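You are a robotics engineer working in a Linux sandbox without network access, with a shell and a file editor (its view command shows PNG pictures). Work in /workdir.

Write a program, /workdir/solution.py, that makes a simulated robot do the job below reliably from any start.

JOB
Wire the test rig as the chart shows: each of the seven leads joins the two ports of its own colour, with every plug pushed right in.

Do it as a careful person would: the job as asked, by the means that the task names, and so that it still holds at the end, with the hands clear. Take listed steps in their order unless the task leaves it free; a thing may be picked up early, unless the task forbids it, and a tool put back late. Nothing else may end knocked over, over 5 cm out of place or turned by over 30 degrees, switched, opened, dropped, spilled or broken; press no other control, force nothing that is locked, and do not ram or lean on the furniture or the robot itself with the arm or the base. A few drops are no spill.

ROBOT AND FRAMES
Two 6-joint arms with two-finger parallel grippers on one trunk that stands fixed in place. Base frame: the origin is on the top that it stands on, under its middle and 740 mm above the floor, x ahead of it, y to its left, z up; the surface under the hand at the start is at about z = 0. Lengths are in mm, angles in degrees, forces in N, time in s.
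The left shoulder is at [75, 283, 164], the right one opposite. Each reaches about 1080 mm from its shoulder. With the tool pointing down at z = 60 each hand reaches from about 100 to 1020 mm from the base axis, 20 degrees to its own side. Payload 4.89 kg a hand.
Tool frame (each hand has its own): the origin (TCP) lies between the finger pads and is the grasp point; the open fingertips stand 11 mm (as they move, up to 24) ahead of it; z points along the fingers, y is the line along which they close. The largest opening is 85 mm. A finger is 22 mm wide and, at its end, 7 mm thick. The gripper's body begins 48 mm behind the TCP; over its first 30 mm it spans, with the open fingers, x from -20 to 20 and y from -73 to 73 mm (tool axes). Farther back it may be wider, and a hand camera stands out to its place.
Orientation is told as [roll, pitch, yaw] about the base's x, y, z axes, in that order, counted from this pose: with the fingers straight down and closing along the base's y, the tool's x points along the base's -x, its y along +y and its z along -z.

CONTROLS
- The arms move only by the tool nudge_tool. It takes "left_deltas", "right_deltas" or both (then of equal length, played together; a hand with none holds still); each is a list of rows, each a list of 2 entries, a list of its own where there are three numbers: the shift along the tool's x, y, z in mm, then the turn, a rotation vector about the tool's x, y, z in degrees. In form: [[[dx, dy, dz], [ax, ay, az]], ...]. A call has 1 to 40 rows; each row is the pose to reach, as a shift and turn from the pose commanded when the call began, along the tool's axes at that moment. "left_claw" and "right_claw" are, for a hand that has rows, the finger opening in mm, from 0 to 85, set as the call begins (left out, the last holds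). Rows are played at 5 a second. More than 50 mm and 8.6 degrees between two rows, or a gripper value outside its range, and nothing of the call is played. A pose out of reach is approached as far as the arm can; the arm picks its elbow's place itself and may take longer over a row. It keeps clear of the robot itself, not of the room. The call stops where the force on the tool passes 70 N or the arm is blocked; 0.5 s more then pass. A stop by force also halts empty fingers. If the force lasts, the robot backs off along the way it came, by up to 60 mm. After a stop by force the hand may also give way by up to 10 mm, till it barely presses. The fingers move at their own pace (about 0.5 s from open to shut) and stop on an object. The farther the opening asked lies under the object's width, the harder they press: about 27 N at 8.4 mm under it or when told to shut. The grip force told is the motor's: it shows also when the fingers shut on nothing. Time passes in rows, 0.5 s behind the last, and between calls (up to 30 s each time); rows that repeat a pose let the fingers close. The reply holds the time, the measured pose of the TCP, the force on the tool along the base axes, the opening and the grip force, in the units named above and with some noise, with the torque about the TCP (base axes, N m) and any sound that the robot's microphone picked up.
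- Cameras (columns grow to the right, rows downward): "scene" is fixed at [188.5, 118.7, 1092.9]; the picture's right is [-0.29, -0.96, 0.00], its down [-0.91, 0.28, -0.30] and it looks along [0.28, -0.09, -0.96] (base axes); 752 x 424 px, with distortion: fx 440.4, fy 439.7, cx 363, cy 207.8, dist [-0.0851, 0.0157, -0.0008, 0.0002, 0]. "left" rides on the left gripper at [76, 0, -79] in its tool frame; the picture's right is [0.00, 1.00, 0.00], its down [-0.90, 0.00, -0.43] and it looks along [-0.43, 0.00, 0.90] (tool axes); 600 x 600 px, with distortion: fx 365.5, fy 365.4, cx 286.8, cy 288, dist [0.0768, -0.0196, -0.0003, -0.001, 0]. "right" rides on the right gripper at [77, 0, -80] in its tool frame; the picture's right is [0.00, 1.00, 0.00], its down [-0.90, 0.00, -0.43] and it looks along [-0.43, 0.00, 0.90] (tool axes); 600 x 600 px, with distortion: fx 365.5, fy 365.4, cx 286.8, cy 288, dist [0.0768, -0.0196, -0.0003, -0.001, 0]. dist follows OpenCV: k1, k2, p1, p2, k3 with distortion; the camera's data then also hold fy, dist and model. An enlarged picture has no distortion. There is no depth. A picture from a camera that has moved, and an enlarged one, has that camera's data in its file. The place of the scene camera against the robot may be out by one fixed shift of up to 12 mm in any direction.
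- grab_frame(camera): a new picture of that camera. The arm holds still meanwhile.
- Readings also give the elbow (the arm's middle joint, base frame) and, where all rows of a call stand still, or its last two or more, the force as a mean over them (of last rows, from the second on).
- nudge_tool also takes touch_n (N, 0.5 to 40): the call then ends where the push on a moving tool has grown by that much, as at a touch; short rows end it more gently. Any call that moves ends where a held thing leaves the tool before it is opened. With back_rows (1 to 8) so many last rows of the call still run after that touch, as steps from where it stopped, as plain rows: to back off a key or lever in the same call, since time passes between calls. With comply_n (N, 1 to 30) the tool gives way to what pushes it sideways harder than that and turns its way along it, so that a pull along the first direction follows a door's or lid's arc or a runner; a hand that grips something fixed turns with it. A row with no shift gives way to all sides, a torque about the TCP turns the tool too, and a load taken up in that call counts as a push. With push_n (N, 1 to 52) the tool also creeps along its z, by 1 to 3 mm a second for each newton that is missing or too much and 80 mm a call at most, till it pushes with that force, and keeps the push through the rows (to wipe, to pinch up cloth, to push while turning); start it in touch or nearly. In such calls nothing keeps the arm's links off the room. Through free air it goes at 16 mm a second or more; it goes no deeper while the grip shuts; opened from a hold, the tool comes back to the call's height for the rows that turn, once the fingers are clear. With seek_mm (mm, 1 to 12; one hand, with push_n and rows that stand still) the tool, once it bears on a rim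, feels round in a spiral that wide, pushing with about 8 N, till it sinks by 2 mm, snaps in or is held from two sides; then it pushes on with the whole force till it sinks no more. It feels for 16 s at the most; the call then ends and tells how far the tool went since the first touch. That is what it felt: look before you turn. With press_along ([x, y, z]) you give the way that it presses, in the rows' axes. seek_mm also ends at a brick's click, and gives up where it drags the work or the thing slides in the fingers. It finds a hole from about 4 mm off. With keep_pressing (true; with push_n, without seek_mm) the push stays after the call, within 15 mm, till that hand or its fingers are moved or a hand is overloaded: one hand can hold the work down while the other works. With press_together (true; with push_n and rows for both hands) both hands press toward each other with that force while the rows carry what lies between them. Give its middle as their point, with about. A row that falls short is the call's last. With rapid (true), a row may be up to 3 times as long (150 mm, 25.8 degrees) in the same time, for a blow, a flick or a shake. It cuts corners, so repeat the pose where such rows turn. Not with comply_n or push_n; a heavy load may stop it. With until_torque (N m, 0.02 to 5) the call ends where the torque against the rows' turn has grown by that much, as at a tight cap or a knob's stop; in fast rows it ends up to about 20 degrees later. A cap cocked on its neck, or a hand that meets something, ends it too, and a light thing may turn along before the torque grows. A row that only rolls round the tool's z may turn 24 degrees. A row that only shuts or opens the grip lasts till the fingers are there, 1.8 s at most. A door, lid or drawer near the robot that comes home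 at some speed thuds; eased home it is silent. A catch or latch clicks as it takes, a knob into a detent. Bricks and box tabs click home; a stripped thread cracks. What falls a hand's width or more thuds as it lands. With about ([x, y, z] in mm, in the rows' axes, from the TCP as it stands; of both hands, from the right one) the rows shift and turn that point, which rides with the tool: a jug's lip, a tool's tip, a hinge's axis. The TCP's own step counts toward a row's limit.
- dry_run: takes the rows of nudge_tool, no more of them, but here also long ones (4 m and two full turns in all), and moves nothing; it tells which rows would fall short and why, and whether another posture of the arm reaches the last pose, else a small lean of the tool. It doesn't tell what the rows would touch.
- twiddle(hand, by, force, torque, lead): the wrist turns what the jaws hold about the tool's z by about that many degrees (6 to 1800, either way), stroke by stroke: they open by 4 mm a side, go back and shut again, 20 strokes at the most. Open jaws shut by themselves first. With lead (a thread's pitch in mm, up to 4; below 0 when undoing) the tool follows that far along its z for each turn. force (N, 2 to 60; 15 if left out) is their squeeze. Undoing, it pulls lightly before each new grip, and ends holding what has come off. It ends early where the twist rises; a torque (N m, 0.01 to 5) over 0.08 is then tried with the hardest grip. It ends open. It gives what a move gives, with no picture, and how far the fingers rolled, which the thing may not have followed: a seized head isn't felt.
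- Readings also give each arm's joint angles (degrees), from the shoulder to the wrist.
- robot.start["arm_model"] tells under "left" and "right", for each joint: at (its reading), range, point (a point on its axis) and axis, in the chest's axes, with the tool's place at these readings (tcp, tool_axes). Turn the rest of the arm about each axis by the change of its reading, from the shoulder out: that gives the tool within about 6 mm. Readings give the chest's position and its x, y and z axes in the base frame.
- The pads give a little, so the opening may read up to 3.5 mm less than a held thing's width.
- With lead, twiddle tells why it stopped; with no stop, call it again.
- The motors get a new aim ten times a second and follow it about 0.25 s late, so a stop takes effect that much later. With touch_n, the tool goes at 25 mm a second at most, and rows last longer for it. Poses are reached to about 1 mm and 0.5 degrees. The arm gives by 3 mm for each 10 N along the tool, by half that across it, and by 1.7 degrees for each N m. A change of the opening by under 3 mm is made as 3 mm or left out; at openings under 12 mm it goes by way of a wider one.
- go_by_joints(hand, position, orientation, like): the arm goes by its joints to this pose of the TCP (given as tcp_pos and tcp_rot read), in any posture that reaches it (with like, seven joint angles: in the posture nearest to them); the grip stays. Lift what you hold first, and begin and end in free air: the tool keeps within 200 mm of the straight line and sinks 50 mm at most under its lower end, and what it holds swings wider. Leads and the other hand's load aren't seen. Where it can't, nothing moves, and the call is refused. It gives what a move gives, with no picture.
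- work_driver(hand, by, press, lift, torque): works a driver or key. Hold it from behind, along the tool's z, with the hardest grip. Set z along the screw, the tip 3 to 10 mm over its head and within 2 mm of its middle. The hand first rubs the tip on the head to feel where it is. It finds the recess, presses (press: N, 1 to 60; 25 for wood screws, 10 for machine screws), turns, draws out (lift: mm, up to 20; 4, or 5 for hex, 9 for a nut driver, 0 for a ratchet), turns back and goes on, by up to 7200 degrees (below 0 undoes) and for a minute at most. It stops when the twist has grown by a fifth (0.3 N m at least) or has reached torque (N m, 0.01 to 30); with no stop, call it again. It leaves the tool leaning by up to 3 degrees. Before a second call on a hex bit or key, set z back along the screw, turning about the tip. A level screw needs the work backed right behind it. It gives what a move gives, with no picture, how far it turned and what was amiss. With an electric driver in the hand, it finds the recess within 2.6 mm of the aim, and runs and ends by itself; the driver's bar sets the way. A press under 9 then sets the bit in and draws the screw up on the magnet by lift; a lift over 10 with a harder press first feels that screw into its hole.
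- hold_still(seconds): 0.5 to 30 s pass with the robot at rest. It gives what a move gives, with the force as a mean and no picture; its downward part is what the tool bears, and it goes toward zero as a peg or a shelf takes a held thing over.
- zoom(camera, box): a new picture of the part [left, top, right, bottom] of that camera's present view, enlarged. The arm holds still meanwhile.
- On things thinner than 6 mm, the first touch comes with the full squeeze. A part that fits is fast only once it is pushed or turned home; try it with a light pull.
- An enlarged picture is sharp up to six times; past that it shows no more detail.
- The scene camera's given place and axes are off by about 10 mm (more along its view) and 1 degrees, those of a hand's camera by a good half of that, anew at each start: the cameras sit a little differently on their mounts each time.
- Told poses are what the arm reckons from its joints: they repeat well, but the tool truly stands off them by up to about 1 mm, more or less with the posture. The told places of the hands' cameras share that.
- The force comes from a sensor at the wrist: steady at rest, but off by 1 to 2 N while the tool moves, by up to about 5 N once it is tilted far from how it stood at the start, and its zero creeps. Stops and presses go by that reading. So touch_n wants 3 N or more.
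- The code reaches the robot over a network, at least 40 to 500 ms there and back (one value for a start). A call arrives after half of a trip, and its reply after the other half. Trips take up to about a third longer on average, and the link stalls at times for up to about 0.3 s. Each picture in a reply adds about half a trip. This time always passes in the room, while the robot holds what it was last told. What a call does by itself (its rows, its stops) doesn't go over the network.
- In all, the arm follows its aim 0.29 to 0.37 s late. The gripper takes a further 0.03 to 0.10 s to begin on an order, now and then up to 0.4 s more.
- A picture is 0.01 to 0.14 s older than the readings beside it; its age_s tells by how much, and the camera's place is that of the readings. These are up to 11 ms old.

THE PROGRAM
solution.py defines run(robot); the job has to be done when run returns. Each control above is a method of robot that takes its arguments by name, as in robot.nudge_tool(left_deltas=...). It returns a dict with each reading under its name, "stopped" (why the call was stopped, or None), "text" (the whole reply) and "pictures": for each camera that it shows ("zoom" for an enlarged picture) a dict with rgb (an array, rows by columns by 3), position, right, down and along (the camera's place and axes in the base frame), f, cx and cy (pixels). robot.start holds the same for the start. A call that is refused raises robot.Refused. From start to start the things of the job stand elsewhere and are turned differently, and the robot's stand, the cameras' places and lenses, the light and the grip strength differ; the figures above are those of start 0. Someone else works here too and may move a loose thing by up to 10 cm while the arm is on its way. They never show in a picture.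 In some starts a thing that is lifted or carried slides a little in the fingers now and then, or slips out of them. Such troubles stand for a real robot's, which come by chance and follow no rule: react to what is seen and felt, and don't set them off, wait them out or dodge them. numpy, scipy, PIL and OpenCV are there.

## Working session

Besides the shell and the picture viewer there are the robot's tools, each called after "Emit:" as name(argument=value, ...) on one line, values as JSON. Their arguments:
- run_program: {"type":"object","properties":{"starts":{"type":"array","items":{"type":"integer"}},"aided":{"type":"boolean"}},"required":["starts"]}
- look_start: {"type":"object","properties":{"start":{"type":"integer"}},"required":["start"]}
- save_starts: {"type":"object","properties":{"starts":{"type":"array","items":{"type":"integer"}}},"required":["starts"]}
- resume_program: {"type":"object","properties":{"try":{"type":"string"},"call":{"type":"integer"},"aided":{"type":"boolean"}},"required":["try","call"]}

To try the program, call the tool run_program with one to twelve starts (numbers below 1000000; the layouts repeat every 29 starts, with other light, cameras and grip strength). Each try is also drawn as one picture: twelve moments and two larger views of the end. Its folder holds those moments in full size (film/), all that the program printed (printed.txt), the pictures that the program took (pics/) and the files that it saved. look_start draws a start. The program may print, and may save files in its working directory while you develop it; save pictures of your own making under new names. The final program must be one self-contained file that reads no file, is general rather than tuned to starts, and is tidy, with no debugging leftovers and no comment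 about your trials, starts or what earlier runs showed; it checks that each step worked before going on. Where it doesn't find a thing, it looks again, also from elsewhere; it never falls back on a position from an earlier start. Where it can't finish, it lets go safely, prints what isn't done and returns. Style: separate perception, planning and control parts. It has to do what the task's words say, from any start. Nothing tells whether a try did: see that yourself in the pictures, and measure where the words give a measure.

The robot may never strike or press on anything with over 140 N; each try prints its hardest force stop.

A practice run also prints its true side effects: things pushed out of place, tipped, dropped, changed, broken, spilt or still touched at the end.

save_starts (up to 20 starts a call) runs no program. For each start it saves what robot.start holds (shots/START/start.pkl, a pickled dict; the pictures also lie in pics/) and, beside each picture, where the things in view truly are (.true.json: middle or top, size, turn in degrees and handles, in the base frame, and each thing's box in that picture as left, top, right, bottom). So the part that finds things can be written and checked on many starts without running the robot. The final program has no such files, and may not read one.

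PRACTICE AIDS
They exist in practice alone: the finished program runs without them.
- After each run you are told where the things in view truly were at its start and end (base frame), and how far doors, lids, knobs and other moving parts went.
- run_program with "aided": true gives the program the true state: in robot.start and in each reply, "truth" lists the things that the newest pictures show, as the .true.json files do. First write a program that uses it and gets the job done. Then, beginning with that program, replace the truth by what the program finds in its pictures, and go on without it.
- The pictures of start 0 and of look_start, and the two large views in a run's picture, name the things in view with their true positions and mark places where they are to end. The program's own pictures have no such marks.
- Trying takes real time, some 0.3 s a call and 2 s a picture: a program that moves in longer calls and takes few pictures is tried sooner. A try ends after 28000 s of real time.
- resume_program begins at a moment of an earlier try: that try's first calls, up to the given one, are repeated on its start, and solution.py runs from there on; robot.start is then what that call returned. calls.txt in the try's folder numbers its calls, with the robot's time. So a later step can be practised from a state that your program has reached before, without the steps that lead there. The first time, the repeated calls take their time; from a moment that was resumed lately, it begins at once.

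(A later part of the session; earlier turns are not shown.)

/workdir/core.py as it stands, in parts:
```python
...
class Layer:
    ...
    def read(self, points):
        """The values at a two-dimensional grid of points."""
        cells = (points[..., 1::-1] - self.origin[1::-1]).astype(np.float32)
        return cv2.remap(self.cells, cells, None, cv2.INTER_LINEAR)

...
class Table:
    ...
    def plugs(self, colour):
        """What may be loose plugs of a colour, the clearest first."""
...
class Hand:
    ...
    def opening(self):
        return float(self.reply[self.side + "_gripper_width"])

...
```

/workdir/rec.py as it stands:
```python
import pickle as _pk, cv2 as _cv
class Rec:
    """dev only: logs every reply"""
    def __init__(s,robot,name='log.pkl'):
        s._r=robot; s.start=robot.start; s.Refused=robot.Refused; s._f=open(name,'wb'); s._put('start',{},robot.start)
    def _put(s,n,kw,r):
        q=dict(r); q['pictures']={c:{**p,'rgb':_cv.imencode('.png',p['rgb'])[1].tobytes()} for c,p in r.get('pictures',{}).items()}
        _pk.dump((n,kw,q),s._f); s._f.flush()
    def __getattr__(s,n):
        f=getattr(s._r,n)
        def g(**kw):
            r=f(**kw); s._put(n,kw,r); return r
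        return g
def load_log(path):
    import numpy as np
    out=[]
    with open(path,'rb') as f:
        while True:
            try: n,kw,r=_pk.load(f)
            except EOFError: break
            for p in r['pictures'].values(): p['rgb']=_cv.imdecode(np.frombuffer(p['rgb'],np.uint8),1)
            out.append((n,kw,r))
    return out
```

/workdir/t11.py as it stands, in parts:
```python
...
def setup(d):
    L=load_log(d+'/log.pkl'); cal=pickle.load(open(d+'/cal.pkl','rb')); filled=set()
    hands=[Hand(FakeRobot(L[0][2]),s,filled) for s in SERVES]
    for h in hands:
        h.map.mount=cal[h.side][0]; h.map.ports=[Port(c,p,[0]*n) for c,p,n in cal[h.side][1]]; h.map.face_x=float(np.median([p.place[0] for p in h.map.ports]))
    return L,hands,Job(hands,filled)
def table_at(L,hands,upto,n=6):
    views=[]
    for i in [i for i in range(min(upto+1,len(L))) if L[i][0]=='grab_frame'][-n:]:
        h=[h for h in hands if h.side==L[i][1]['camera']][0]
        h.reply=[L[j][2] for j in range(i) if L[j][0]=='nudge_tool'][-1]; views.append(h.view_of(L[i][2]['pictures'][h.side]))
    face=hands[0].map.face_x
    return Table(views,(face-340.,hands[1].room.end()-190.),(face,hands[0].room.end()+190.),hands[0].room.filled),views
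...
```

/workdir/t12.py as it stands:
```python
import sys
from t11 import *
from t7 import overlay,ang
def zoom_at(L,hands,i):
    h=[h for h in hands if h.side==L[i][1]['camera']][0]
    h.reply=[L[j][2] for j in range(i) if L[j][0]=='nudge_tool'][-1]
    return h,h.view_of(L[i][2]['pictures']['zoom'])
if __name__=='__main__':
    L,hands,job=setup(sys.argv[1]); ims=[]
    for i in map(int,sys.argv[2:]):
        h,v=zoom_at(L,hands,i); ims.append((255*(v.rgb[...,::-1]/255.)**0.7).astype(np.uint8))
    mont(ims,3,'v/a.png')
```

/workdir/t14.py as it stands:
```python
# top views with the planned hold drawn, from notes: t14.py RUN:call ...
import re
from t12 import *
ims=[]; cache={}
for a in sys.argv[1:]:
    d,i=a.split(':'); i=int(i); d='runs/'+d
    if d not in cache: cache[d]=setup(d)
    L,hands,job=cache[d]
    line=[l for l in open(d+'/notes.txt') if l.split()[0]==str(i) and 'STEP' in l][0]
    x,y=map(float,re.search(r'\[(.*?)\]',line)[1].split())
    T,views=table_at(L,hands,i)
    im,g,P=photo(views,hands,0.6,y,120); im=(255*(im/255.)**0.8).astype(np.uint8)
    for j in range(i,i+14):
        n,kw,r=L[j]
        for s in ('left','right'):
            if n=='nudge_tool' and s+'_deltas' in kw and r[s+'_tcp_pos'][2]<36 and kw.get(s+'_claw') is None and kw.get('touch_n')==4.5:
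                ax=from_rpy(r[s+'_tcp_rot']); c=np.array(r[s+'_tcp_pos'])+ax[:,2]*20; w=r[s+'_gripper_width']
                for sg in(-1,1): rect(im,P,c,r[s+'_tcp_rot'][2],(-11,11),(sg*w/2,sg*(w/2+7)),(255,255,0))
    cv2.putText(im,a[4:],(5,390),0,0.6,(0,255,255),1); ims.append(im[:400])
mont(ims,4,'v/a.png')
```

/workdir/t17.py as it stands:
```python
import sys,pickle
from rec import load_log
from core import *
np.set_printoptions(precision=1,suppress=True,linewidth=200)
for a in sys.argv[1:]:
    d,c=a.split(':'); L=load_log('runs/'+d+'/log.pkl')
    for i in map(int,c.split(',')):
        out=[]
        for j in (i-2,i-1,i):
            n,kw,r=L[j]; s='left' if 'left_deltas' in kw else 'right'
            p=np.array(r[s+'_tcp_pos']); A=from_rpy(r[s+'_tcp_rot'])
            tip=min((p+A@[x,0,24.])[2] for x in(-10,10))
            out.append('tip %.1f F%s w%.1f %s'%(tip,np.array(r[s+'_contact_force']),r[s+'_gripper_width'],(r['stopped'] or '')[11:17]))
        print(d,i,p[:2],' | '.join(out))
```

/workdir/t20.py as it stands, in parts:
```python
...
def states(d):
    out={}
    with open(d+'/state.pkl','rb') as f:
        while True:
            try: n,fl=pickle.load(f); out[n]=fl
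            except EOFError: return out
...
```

```bash
cd /workdir && cat > t21.py <<'E'
import glob,re,pickle
from rec import load_log
import numpy as np
from multiprocessing import Pool
def one(d):
    L=load_log(d+'/log.pkl'); N=open(d+'/notes.txt').read().splitlines(); out=[]
    steps=[(int(l[:4]),re.search(r'STEP t\d+ (\w+)',l)[1]) for l in N if 'STEP' in l]
    for i,(n,kw,r) in enumerate(L):
        if n=='nudge_tool' and kw.get('touch_n')==15.0 and not L[i-1][1].get('seek_mm'):
            s='left' if 'left_deltas' in kw else 'right'
            j=max(j for j in range(i) if L[j][0]=='nudge_tool'); x0=L[j][2][s+'_tcp_pos'][0]
            dep=lambda k:round(L[k][2][s+'_tcp_pos'][0]-x0-7,1)
            c=[c for k,c in steps if k<i][-1]
            seek=L[i+1][1].get('seek_mm')
            out.append((c,dep(i),-r[s+'_contact_force'][0],bool(r['stopped']),d[5:],i,(dep(i+1),dep(i+2),-L[i+2][2][s+'_contact_force'][0],[l[42:] for l in L[i+1][2]['text'].splitlines() if 'first touch' in l],(L[i+1][2]['stopped'] or '')[29:60]) if seek else None))
    return out
if __name__=='__main__':
    R=sum(Pool(6).map(one,sorted(glob.glob('runs/02[678]*')+glob.glob('runs/03[03]*'))),[])
    for c in sorted({r[0] for r in R}):
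        a=np.array([r[1:3] for r in R if r[0]==c and not r[6]]); print(c,len(a),'depth',np.percentile(a[:,0],[0,10,50,90]).round(1),'F',np.percentile(a[:,1],[10,50,90]).round(1))
    for r in sorted(R):
        if r[6]: print(*r)
E
python3 t21.py
```

```text
black 90 depth [2.  2.9 3.6 4.5] F [ 7.9 10.1 12.5]
blue 86 depth [2.5 3.  3.7 4.2] F [ 8.6 10.3 12.3]
green 104 depth [3.3 4.  5.  6. ] F [3.1 5.2 7.5]
purple 74 depth [2.2 2.9 3.6 4.6] F [ 8.9 10.6 13.1]
red 104 depth [2.7 3.4 4.2 4.8] F [5.7 7.9 9.6]
white 103 depth [2.9 3.6 4.3 5. ] F [ 6.   7.8 10. ]
yellow 102 depth [2.6 3.5 4.2 4.9] F [ 6.1  8.1 10.2]
black 1.7 12.6 False 033_start121 694 (2.3, 2.4, 10.9, ['[0.3, -0.7, -0.1]'], ' it sank and bears again, or is')
black 2.2 10.1 False 033_start125 213 (3.6, 3.7, 7.6, ['[1.4, 0.3, -0.5]'], ' it sank and bears again, or is')
black 2.3 10.9 False 027_start56 309 (3.1, 3.2, 7.7, ['[0.6, -0.6, -0.2]'], ' it sank and bears again, or is')
black 2.4 9.1 False 026_start34 478 (6.7, 6.7, -1.0, ['[4.3, -1.7, 0.1]'], ' it sank and bears again, or is')
black 2.4 11.6 False 028_start53 309 (3.2, 3.4, 11.1, ['[0.9, -0.9, -0.1]'], ' it sank and bears again, or is')
black 2.6 9.6 False 033_start116 162 (3.4, 3.6, 10.3, ['[0.9, 0.1, 0.5]'], ' it sank and bears again, or is')
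black 2.7 9.9 False 033_start139 510 (4.2, 4.3, 6.3, ['[1.5, -0.1, -0.2]'], ' it sank and bears again, or is')
black 2.7 10.6 False 028_start20 395 (4.1, 4.2, 7.5, ['[1.5, 0.7, -1.5]'], ' it sank and bears again, or is')
black 2.7 12.9 False 027_start9 210 (4.2, 4.3, 7.5, ['[1.4, 0.3, -1.1]'], ' it sank and bears again, or is')
black 2.7 14.1 False 027_start13 192 (3.5, 3.7, 10.6, ['[0.7, 1.3, 0.1]'], ' it sank and bears again, or is')
black 2.8 9.9 False 033_start126 223 (4.3, 4.4, 7.8, ['[1.3, 0.6, -1.9]'], ' it sank and bears again, or is')
black 2.8 10.2 False 028_start21 515 (3.3, 3.5, 9.0, ['[0.4, -0.8, -1.1]'], ' it sank and bears again, or is')
black 2.8 11.4 False 030_start51 292 (5.6, 5.7, 10.8, ['[2.8, 2.9, 0.6]'], '')
black 2.9 11.9 False 033_start121 240 (4.0, 4.1, 7.9, ['[0.7, 0.1, 0.1]'], ' it sank and bears again, or is')
black 3.2 13.2 False 033_start118 169 (4.1, 4.1, 6.6, ['[0.9, 1.8, -0.2]'], ' it sank and bears again, or is')
blue 1.6 10.9 False 026_start46 719 (2.8, 2.9, 9.3, [' [1.4, 0.3, 0.0]'], ': it sank and bears again, or i')
blue 1.9 14.1 False 033_start143 710 (3.8, 4.0, 10.5, [' [1.9, -0.9, 0.1]'], ': it sank and bears again, or i')
blue 2.1 9.3 False 028_start47 361 (2.8, 2.9, 9.6, [' [0.3, -0.3, -0.1]'], ': it sank and bears again, or i')
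blue 2.1 9.6 False 027_start16 399 (4.1, 4.1, 10.5, [' [1.8, -0.3, 0.1]'], '')
blue 2.1 12.0 False 030_start45 394 (2.4, 2.6, 11.3, [' [0.3, 0.2, -0.2]'], ': it sank and bears again, or i')
blue 2.1 12.2 False 027_start19 447 (3.0, 3.2, 9.7, [' [0.9, -0.4, -0.2]'], ': it sank and bears again, or i')
blue 2.2 12.3 False 033_start132 481 (5.0, 5.1, 3.9, [' [2.8, 0.7, 0.3]'], ': it sank and bears again, or i')
blue 2.3 10.3 False 027_start4 391 (4.1, 4.2, 5.6, [' [1.9, 1.0, 0.3]'], ': it sank and bears again, or i')
blue 2.3 11.7 False 027_start56 487 (3.0, 3.2, 12.5, [' [0.7, 0.3, 0.2]'], ': it sank and bears again, or i')
blue 2.4 10.8 False 030_start35 330 (2.8, 2.9, 9.8, [' [0.6, -0.4, -0.5]'], ': it sank and bears again, or i')
blue 2.4 11.9 False 026_start3 555 (2.7, 2.9, 9.5, [' [0.2, -0.7, -0.1]'], ': it sank and bears again, or i')
blue 2.5 10.6 False 033_start121 550 (2.8, 2.9, 9.6, [' [0.3, -0.1, 0.0]'], ': it sank and bears again, or i')
blue 2.5 11.2 False 026_start1 390 (3.3, 3.5, 11.6, [' [0.7, -0.1, 0.8]'], ': it sank and bears again, or i')
blue 2.5 11.8 False 030_start85 698 (2.9, 3.2, 10.5, [' [0.4, 0.1, 0.0]'], ': it sank and bears again, or i')
blue 2.6 10.4 False 033_start132 416 (3.0, 3.5, 8.6, [' [0.4, -0.2, -0.6]'], ': it sank and bears again, or i')
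blue 2.8 11.4 False 033_start136 170 (3.1, 3.2, 10.7, [' [0.3, 0.5, 0.0]'], ': it sank and bears again, or i')
blue 3.0 3.0 True 026_start34 530 (4.3, 4.6, 18.5, [' [1.3, 0.4, 1.1]'], '')
blue 3.0 11.7 False 027_start13 455 (3.0, 3.2, 9.7, [' [0.1, 0.2, -0.4]'], ': it sank and bears again, or i')
purple -0.7 1.3 True 027_start12 192 (5.1, 5.2, 6.7, ['[6.0, -1.4, 1.2]'], ' it sank and bears again, or is')
purple -0.6 1.0 True 033_start116 231 (3.5, 3.7, 10.1, ['[3.9, 0.0, 4.0]'], ' it sank and bears again, or is')
purple -0.6 1.7 True 030_start63 440 (3.1, 3.3, 10.6, ['[3.4, 0.1, 3.8]'], ' it sank and bears again, or is')
purple 0.0 1.0 True 028_start22 586 (6.5, 6.6, 4.4, ['[6.1, -0.1, 3.6]'], ' it sank and bears again, or is')
purple 0.5 1.7 True 030_start32 429 (4.7, 4.9, 7.6, ['[4.1, 0.1, 2.9]'], ' it sank and bears again, or is')
purple 1.5 -1.6 True 027_start16 524 (3.0, 3.5, 20.5, ['[1.2, 0.6, 0.0]'], '')
purple 1.9 11.7 False 028_start36 197 (2.1, 2.4, 13.5, ['[0.2, -0.2, 0.2]'], ' it sank and bears again, or is')
purple 2.0 12.3 False 033_start132 511 (2.4, 2.5, 12.9, ['[0.2, -0.7, 0.1]'], ' it sank and bears again, or is')
purple 2.1 13.9 False 030_start45 479 (1.9, 1.9, 0.8, ['[-0.1, -0.1, -0.4]'], ' it sank and bears again, or is')
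purple 2.1 13.9 False 033_start143 529 (2.3, 2.5, 12.9, ['[0.2, -0.2, 0.0]'], ' it sank and bears again, or is')
purple 2.2 1.8 True 027_start9 105 (3.6, 3.8, 16.4, ['[1.3, -1.1, 1.5]'], '')
purple 2.2 13.6 False 030_start82 268 (2.5, 3.1, 11.4, ['[0.2, 0.4, 0.0]'], ' it sank and bears again, or is')
purple 2.3 13.3 False 028_start55 384 (2.6, 2.8, 10.2, ['[0.6, 1.1, 0.1]'], ' it sank and bears again, or is')
purple 2.4 9.9 False 030_start38 294 (3.3, 3.5, 15.2, ['[1.0, -0.3, 1.1]'], '')
purple 2.4 10.4 False 033_start139 108 (3.5, 3.7, 8.8, ['[0.9, -1.5, 0.2]'], ' it sank and bears again, or is')
purple 2.4 11.5 False 030_start29 573 (2.6, 2.8, 10.4, ['[0.3, 0.5, 0.0]'], ' it sank and bears again, or is')
purple 2.4 14.1 False 028_start28 341 (2.5, 2.7, 12.9, ['[0.2, 0.0, 0.0]'], ' it sank and bears again, or is')
purple 2.5 -0.9 True 027_start16 490 (3.1, 3.2, 10.8, ['[0.6, 1.0, 0.6]'], ' it sank and bears again, or is')
purple 2.5 11.9 False 033_start118 231 (2.7, 2.8, 9.7, ['[0.2, 0.0, 0.1]'], ' it sank and bears again, or is')
purple 2.6 10.2 False 030_start50 454 (3.7, 3.9, 10.8, ['[1.1, 1.1, 0.4]'], ' it sank and bears again, or is')
purple 2.6 10.8 False 033_start121 360 (3.4, 3.5, 10.6, ['[0.9, -0.3, 0.0]'], ' it sank and bears again, or is')
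purple 2.6 13.3 False 033_start143 324 (2.6, 2.9, 12.6, ['[0.0, 0.1, -0.2]'], ' it sank and bears again, or is')
purple 2.6 13.4 False 028_start52 272 (3.1, 3.4, 10.4, ['[0.4, 0.0, 0.0]'], ' it sank and bears again, or is')
purple 2.6 13.6 False 033_start116 287 (3.7, 3.9, 10.0, ['[1.2, -1.1, 0.9]'], ' it sank and bears again, or is')
purple 2.8 12.2 False 030_start51 175 (3.3, 3.4, 13.1, ['[0.5, 0.3, 0.1]'], ' it sank and bears again, or is')
purple 2.8 12.2 False 033_start132 545 (3.0, 3.2, 12.8, ['[0.2, -0.4, 0.0]'], ' it sank and bears again, or is')
purple 2.9 11.8 False 027_start15 211 (3.1, 3.2, 11.8, ['[0.1, -0.3, 0.0]'], ' it sank and bears again, or is')
purple 2.9 12.3 False 028_start20 366 (3.4, 4.8, 19.4, ['[0.6, 2.2, 1.2]'], '')
purple 3.0 12.0 False 030_start29 242 (3.2, 3.3, 10.3, ['[0.1, -0.3, 0.0]'], ' it sank and bears again, or is')
purple 3.0 12.1 False 028_start53 252 (7.0, 7.0, 0.9, ['[4.2, 1.5, 0.0]'], ' it sank and bears again, or is')
purple 3.0 13.0 False 028_start25 468 (3.2, 3.4, 13.0, ['[0.2, 0.4, 0.0]'], ' it sank and bears again, or is')
purple 3.0 13.1 False 028_start39 337 (3.3, 3.4, 11.4, ['[0.2, 0.1, 0.0]'], ' it sank and bears again, or is')
purple 3.0 13.5 False 026_start1 189 (3.3, 3.5, 11.7, ['[0.3, 0.0, 0.1]'], ' it sank and bears again, or is')
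purple 3.1 13.4 False 027_start8 225 (3.3, 3.5, 10.3, ['[0.2, 0.3, 0.0]'], ' it sank and bears again, or is')
purple 3.1 14.5 False 033_start143 561 (3.3, 3.5, 12.4, ['[0.2, 0.5, 0.1]'], ' it sank and bears again, or is')
purple 3.5 9.7 False 028_start21 369 (3.7, 3.8, 10.0, ['[0.1, -0.6, -0.2]'], ' it sank and bears again, or is')
purple 3.7 -0.2 True 027_start9 313 (6.7, 6.9, 12.9, ['[3.1, 0.9, 3.4]'], ' it sank and bears again, or is')
white -0.1 1.5 True 033_start133 365 (5.3, 5.3, 12.2, ['[3.6, -1.1, 0.7]'], '')
yellow 1.6 8.2 False 030_start85 346 (3.4, 3.5, 7.3, ['[1.6, -0.1, 0.4]'], ' it sank and bears again, or is')
yellow 2.2 10.2 False 028_start52 221 (3.9, 4.0, 9.7, ['[1.8, 0.5, 0.2]'], ' it sank and bears again, or is')
```

```bash
cd /workdir && python3 t14.py 033_start122:519 033_start122:538 033_start122:557 033_start122:576 033_start130:510 033_start130:550 033_start130:569 033_start130:607 033_start121:461 033_start121:565 033_start121:584 033_start121:603 033_start133:465 033_start133:484 033_start130:666 033_start130:685; python3 t17.py 033_start122:527,546,565,584 033_start130:518,558,577,596,615,674,693 033_start121:469,573,592,611 033_start133:473,492 | cut -c1-90
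```

```text
033_start122 527 [382.2 306. ] tip -0.0 F[-0.2  0.1  0.4] w16.7 row 9  | tip 0.1 F[-0.4  0
033_start122 546 [396.4 305.2] tip 3.8 F[-0.9  0.   1.6] w16.7 row 8  | tip 3.9 F[-1.  -0.
033_start122 565 [401.4 304.8] tip 4.1 F[-2.4  0.9  1.6] w16.7 row 7  | tip 4.2 F[-2.5  0.
033_start122 584 [392.8 296.2] tip 2.9 F[-0.5 -0.7  1.4] w16.7 row 7  | tip 3.0 F[-0.3 -0.
033_start130 518 [370.5 205.5] tip 3.4 F[ 0.1 -0.4  2.2] w10.8 row 7  | tip 3.5 F[ 0.5 -0.
033_start130 558 [351.  206.8] tip 3.6 F[ 0.5 -1.1  0.9] w16.8 row 8  | tip 3.6 F[ 0.3 -1.
033_start130 577 [344.2 213.8] tip 3.7 F[ 0.1 -1.2  1.9] w16.8 row 8  | tip 3.8 F[ 0.2 -1.
033_start130 596 [363.4 202.3] tip 3.4 F[ 0.3 -1.4  1.8] w16.8 row 8  | tip 3.5 F[ 0.  -1.
033_start130 615 [377.8 197.2] tip 2.8 F[ 0.2 -0.8  2.7] w14.0 row 9  | tip 2.8 F[ 0.  -0.
033_start130 674 [368.5 195. ] tip 3.8 F[ 0.9 -1.4  2. ] w16.8 row 8  | tip 3.9 F[ 0.7 -1.
033_start130 693 [379.3 181.2] tip -0.1 F[ 0.6 -0.6  1.5] w10.8 row 9  | tip -0.0 F[ 0.6 -
033_start121 469 [376.6  57.6] tip 0.6 F[-0.1 -0.5  0.7] w16.7 row 8  | tip 0.6 F[-0.2 -0.
033_start121 573 [390.1  72.9] tip 0.3 F[-1.5  0.8  1.2] w16.7 row 8  | tip 0.3 F[-1.7  0.
033_start121 592 [392.2  38.2] tip 0.7 F[-1.7 -0.8  1.8] w16.7 row 9  | tip 0.9 F[-1.5 -0.
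033_start121 611 [392.9  58.3] tip 2.8 F[-1.  -0.6  1.9] w16.7 row 9  | tip 3.1 F[-0.9 -0.
033_start133 473 [349.4 323. ] tip 3.8 F[-1.1  1.2  2. ] w16.7 row 7  | tip 4.3 F[-0.6  1.
033_start133 492 [344.  310.2] tip 3.4 F[-1.8  0.8  1.2] w16.7 row 8  | tip 3.4 F[-1.9  0.
```

View /workdir/v/a.png

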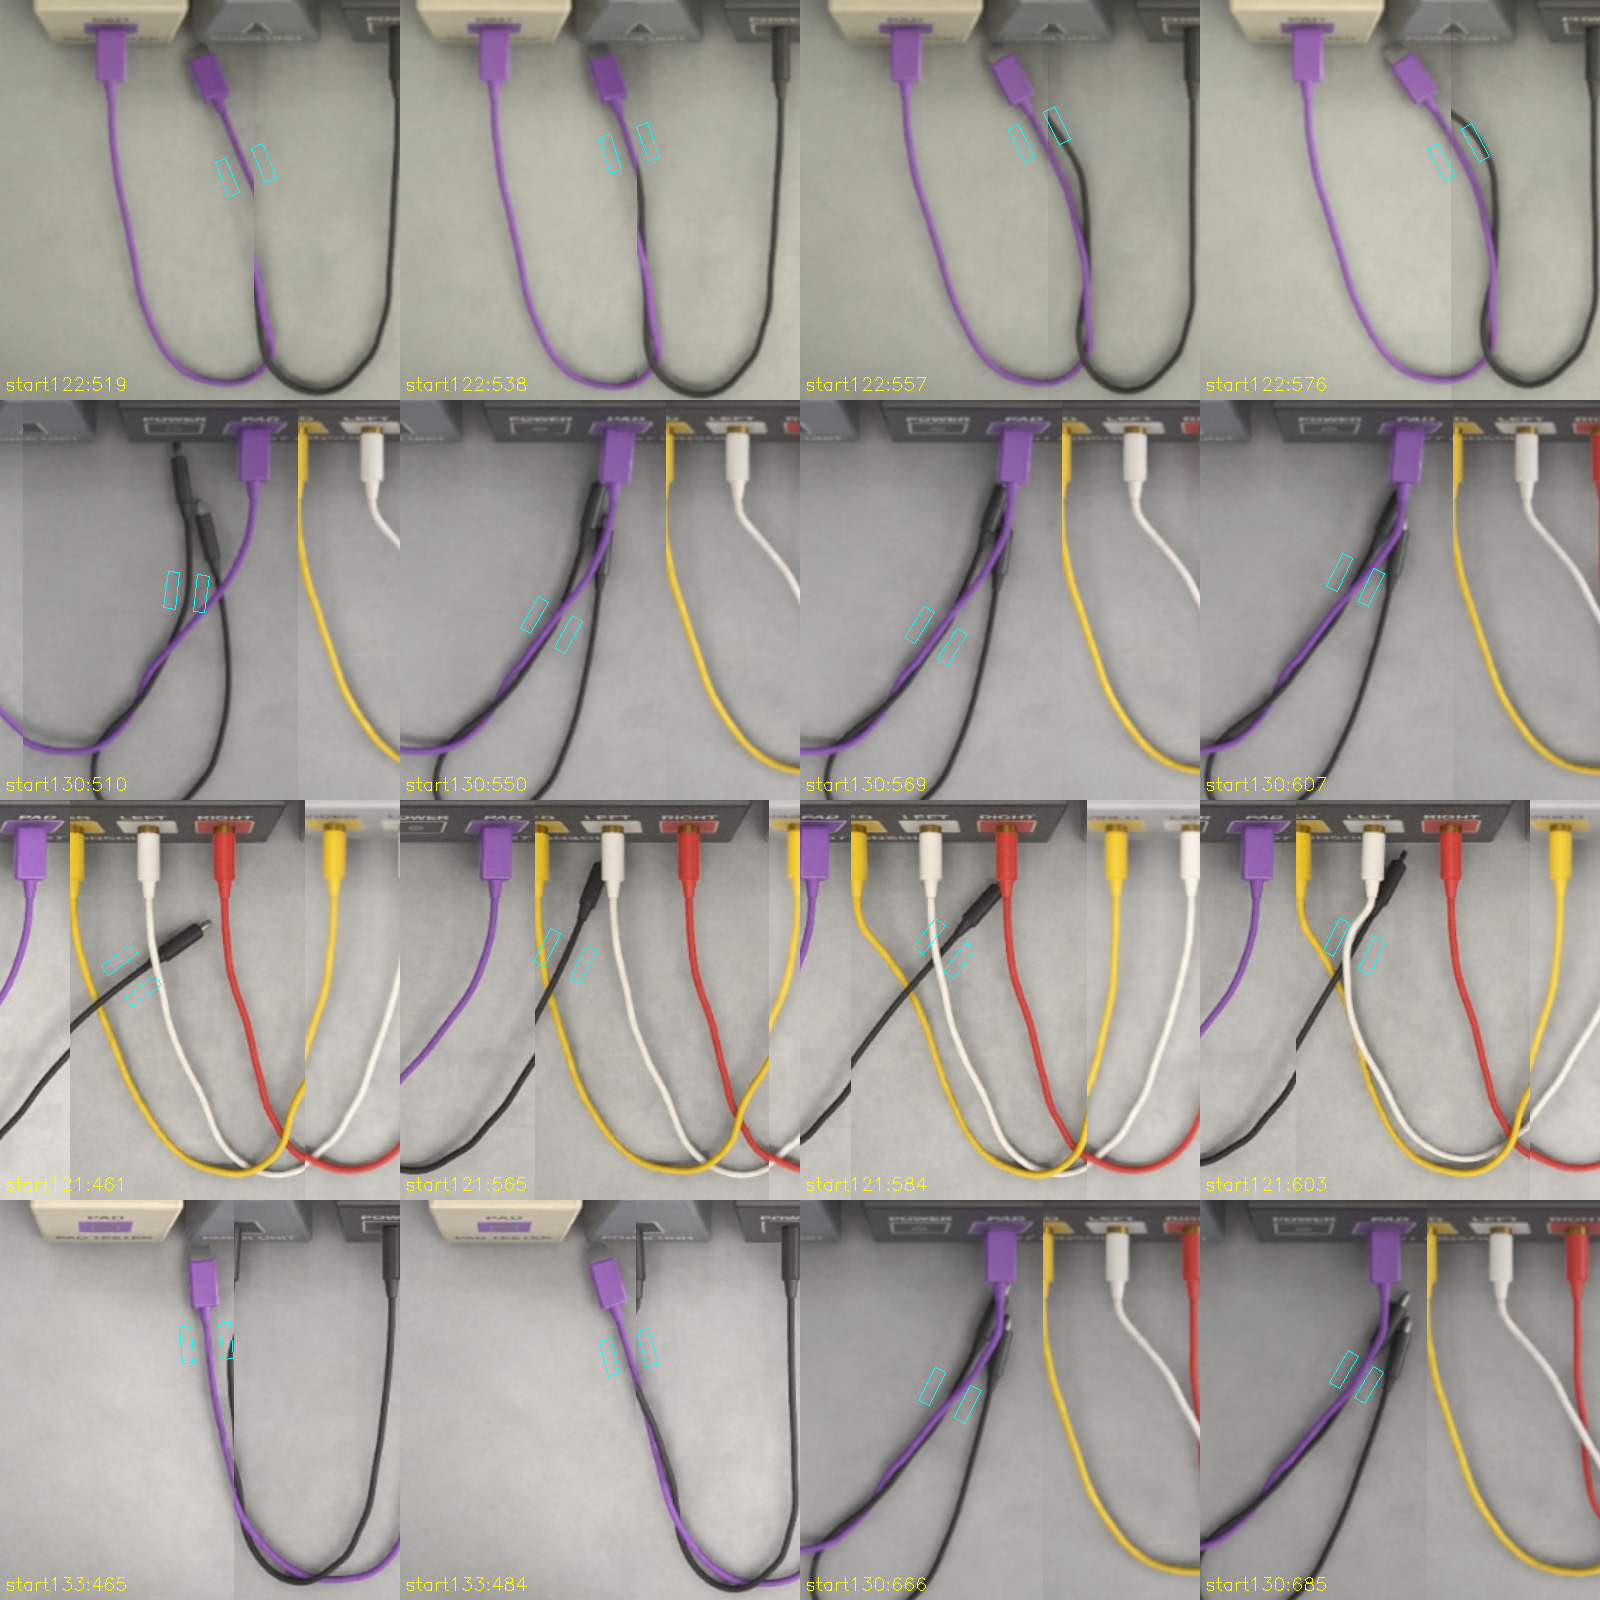

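```bash
cd /workdir && cat > t22.py <<'E'
import glob,re,pickle
from t20 import *
from multiprocessing import Pool
def one(d):
    N=open(d+'/notes.txt').read().splitlines(); out=[]; L=None; S=states(d); calls=sorted(S)
    for k,l in enumerate(N):
        if 'SHIFT' not in l or ' grip z' not in N[k+1]: continue
        if L is None: L,hands,job=setup(d)
        i=int(l[:4]); m=re.search(r'STEP t\d+ (\w+) \[(.*?)\] yaw (-?\d+) sc (\S+).*array\(\[(.*?)\]\).*sb (\d+)',l)
        c=m[1]; p=np.array(list(map(float,m[2].split()))); off=np.array(list(map(float,m[5].split(','))))[:2]
        if float(m[4])<0.6: continue
        j=[x for x in calls if x>i][0]
        job.filled.clear(); job.filled.update(job.ports[q] for q in S[j]); twin=any(q.colour==c for q in job.filled)
        T,views=table_at(L,hands,j); pl=[q for q in T.plugs(c)[:1 if twin else 2]]
        g=int(N[k+1][:4]); s='left' if 'left_deltas' in L[g][1] else 'right'
        w=L[g][2][s+'_gripper_width']; p0=np.array(L[g][2][s+'_tcp_pos'][:2])
        e=[x for x in range(g+1,j) if L[x][1].get(s+'_claw')][0]; moved=np.array(L[e-1][2][s+'_tcp_pos'][:2])-p0
        if not pl: out.append((d,i,c,twin,int(m[6]),w,p,int(m[3]),off,moved,None,None)); continue
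        q=min(pl,key=lambda q:np.linalg.norm(q.front[:2]-p-moved*0.6))
        out.append((d,i,c,twin,int(m[6]),w,p,int(m[3]),off,moved,q.front[:2]-p,round(q.yaw)))
    return out
if __name__=='__main__':
    np.set_printoptions(precision=0)
    R=sum(Pool(6).map(one,sorted(glob.glob('runs/02[678]*')+glob.glob('runs/03[03]*'))),[]); pickle.dump(R,open('shifts.pkl','wb'))
    B=[r for r in R if r[5]>7 and r[10] is not None]
    for tw in (False,True):
        e=np.array([np.linalg.norm(r[10]-r[8]) for r in B if r[3]==tw]); print('body twin',tw,len(e),np.percentile(e,[25,50,75,90]))
    for r in sorted([r for r in R if r[5]<7],key=lambda r:(r[3],r[4])): print(r[0][5:].replace('start',''),r[1],r[2][:3],'T' if r[3] else '-','sb',r[4],r[6],r[7],'plan',r[8],'hand',r[9],'plug',r[10],r[11])
E
python3 t22.py
```

```text
body twin False 44 [ 1.  3.  4. 32.]
body twin True 35 [ 5.  8. 14. 31.]
033_130 830 bla - sb 12 [280. 319.] 95 plan [40.  0.] hand [16.  0.] plug [-21. -12.] 91
033_130 769 bla - sb 66 [377. 146.] -61 plan [-80. -10.] hand [-80. -11.] plug [-97. -16.] -70
033_133 652 blu - sb 74 [ 265. -200.] -43 plan [-50.   0.] hand [-50.  -0.] plug [-45.   7.] -33
026_46 630 blu - sb 82 [ 265. -202.] -44 plan [-50.   0.] hand [-51.   0.] plug [-44.  10.] -33
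030_63 583 blu - sb 82 [ 358. -264.] -1 plan [-40.  70.] hand [-41.  70.] plug [-40.  62.] -5
030_75 602 blu - sb 82 [ 267. -199.] -40 plan [-50.   0.] hand [-50.  -0.] plug [-45.   7.] -31
033_130 529 bla - sb 89 [424. 195.] -9 plan [-40. -30.] hand [-12. -10.] plug [ -4. -18.] -24
030_63 561 blu - sb 95 [ 404. -223.] 17 plan [-30. -40.] hand [-29. -40.] plug [-32. -31.] 24
030_43 519 bla - sb 105 [432. 205.] 20 plan [-30.  40.] hand [-29.  40.] plug [-28. -26.] -8
027_14 524 bla - sb 113 [446. 174.] -11 plan [-40. -30.] hand [-10. -10.] plug [-11. -11.] -21
033_130 725 bla - sb 165 [418. 130.] -43 plan [10. 50.] hand [10. 50.] plug [-41.   9.] -60
033_130 746 bla - sb 170 [377. 139.] -60 plan [-50.   0.] hand [-22.  -1.] plug [-0.  7.] -61
033_130 851 bla - sb 192 [272. 130.] -89 plan [-20.  50.] hand [-9. 22.] plug [-3. 20.] -101
026_46 305 yel T sb 32 [389. 181.] -7 plan [-30. -30.] hand [-30. -30.] plug [-26. -23.] -4
027_8 348 gre T sb 32 [ 491. -431.] -38 plan [-30. -20.] hand [-31. -24.] plug [-34. -22.] -50
027_9 173 yel T sb 32 [427. 222.] 27 plan [-20. -30.] hand [-21. -26.] plug [-14. -12.] 64
028_21 332 yel T sb 32 [464. 220.] 48 plan [-30.   0.] hand [-32.   4.] plug [-26.  15.] 68
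028_36 211 gre T sb 32 [ 479. -304.] -46 plan [-30. -10.] hand [-33. -14.] plug [-33. -10.] -54
028_52 236 bla T sb 32 [476. 173.] -31 plan [-20.  50.] hand [-21.  46.] plug [29. 86.] -9
030_32 497 blu T sb 32 [ 474. -112.] 34 plan [-20. -60.] hand [-20. -58.] plug [ 12. -82.] -10
030_82 118 gre T sb 32 [ 483. -388.] -44 plan [-30. -10.] hand [-31. -14.] plug [-12.  11.] -3
033_125 174 yel T sb 32 [428. 218.] 27 plan [-20. -30.] hand [-22. -27.] plug [-16.  -3.] 67
030_35 686 pur T sb 50 [445. 337.] 36 plan [-50. -10.] hand [-50. -11.] plug [-45. -12.] 35
030_38 473 yel T sb 50 [438. 180.] 18 plan [-70.  30.] hand [-70.  30.] plug [ -8. -39.] -8
033_118 334 pur T sb 50 [433. 448.] 13 plan [-50.  60.] hand [-50.  60.] plug [-6. 48.] 21
033_133 503 pur T sb 50 [400. 328.] 22 plan [-10. -80.] hand [ -9. -80.] plug [ -3. -79.] 2
033_139 440 bla T sb 50 [492. 170.] -21 plan [-70. -20.] hand [-69. -20.] plug [-39. 107.] 43
027_14 610 bla T sb 58 [440. 164.] -34 plan [-80. -20.] hand [-80. -19.] plug [-103.  -51.] -80
027_6 456 gre T sb 58 [ 444. -325.] -16 plan [-40. -60.] hand [-40. -60.] plug [-29. -50.] -12
028_53 417 gre T sb 58 [ 496. -382.] -12 plan [-60. -60.] hand [-61. -59.] plug [-30. -36.] -3
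028_53 498 whi T sb 58 [411.  29.] 27 plan [-80.  20.] hand [-8.  3.] plug [-7.  5.] 29
030_35 344 gre T sb 58 [ 445. -325.] -14 plan [-40. -60.] hand [-40. -60.] plug [-29. -52.] -13
030_43 622 bla T sb 58 [448. 262.] 13 plan [-60.  60.] hand [-60.  59.] plug [-50.  74.] 27
030_75 457 whi T sb 58 [402.  41.] 20 plan [-60.  60.] hand [-60.  59.] plug [-50.  75.] 46
030_75 548 pur T sb 58 [366. 342.] 44 plan [-30. -40.] hand [-30. -40.] plug [-28. -43.] 41
030_75 699 blu T sb 58 [ 282. -237.] -34 plan [-20.  80.] hand [-19.  80.] plug [ 10. 119.] 12
033_122 378 gre T sb 58 [ 445. -325.] -14 plan [-40. -60.] hand [-40. -59.] plug [-29. -52.] -14
033_133 524 red T sb 58 [396. -51.] -20 plan [-20.  80.] hand [-20.  80.] plug [-13. 103.] 10
033_136 482 blu T sb 58 [ 499. -155.] -15 plan [-40. -60.] hand [-40. -59.] plug [ -8. -58.] -19
033_143 726 red T sb 58 [ 322. -292.] -82 plan [-70.  30.] hand [-69.  30.] plug [-67.  32.] -82
026_3 517 blu T sb 66 [ 501. -128.] -5 plan [-40. -70.] hand [-40. -71.] plug [-36. -75.] -20
026_46 488 whi T sb 66 [400.  51.] 28 plan [-60.  60.] hand [-60.  60.] plug [-67.  74.] 56
026_46 560 pur T sb 66 [377. 388.] 49 plan [-20. -50.] hand [-20. -50.] plug [-17. -54.] 42
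027_6 545 pur T sb 66 [449. 332.] 34 plan [-60.  40.] hand [-60.  39.] plug [-35.  23.] 38
027_9 480 yel T sb 66 [413. 210.] 64 plan [-80.  10.] hand [-79.  10.] plug [-49.  15.] 80
028_52 434 bla T sb 66 [500. 259.] 14 plan [-50.   0.] hand [-51.  -1.] plug [-49.   6.] 17
030_63 512 bla T sb 66 [450.  61.] -22 plan [-60. -60.] hand [-60. -59.] plug [-72. -78.] -53
030_75 527 pur T sb 66 [383. 395.] 49 plan [-20. -50.] hand [-20. -49.] plug [-17. -53.] 44
033_133 409 pur T sb 66 [376. 440.] 55 plan [-10. -80.] hand [-10. -80.] plug [  2. -80.] 38
026_46 539 pur T sb 74 [377. 448.] 51 plan [  0. -60.] hand [  0. -59.] plug [  0. -60.] 49
027_56 727 red T sb 74 [ 327. -286.] -82 plan [-80.  20.] hand [-80.  20.] plug [-71.  27.] -85
030_29 536 pur T sb 74 [493. 360.] -46 plan [-80. -20.] hand [-80. -20.] plug [-75. -22.] -53
030_75 506 pur T sb 74 [380. 448.] 52 plan [  0. -50.] hand [  0. -50.] plug [  3. -53.] 49
033_122 595 pur T sb 74 [449. 332.] 32 plan [-60.  50.] hand [-60.  49.] plug [-64.  58.] 54
027_9 559 blu T sb 82 [296.  29.] 75 plan [-80. -20.] hand [-80. -19.] plug [-85. -38.] 90
030_38 452 yel T sb 82 [432. 210.] 33 plan [-50.   0.] hand [-50.  -0.] plug [  7. -30.] 18
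033_133 430 pur T sb 82 [378. 359.] 38 plan [  0. -50.] hand [ -0. -50.] plug [  1. -48.] 19
033_125 517 yel T sb 90 [447. 170.] 49 plan [-80.   0.] hand [-80.  -0.] plug [-17. -63.] -7
033_125 496 yel T sb 98 [412. 214.] 67 plan [ 10. -50.] hand [ 10. -49.] plug [ 36. -45.] 49
033_133 575 pur T sb 98 [397. 249.] 2 plan [-20. -50.] hand [ -4. -13.] plug [-25.  44.] 39
030_38 575 blu T sb 106 [345.  24.] 60 plan [ 40. -50.] hand [ 40. -50.] plug [ 11. -37.] 58
027_56 565 blu T sb 108 [ 379. -171.] -14 plan [-40.  30.] hand [-41.  30.] plug [28. -2.] -18
030_35 665 pur T sb 121 [449. 335.] 34 plan [-30. -40.] hand [-4. -6.] plug [-4.  2.] 36
030_85 499 blu T sb 123 [ 401. -229.] -50 plan [-30.  40.] hand [-29.  40.] plug [ 1. 42.] -23
030_35 644 pur T sb 129 [450. 336.] 37 plan [-30. -40.] hand [-4. -6.] plug [-0. -1.] 34
033_121 631 bla T sb 129 [453.  38.] -20 plan [-60. -60.] hand [-60. -60.] plug [-99. -28.] -44
030_35 623 pur T sb 144 [456. 340.] 34 plan [-30. -40.] hand [ -7. -10.] plug [-6. -4.] 37
027_56 501 red T sb 154 [ 432. -220.] -27 plan [-50.   0.] hand [-50.  -0.] plug [-52.  69.] 16
033_143 492 red T sb 154 [ 431. -220.] -26 plan [-50.   0.] hand [-50.  -1.] plug [-53.  71.] 17
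```

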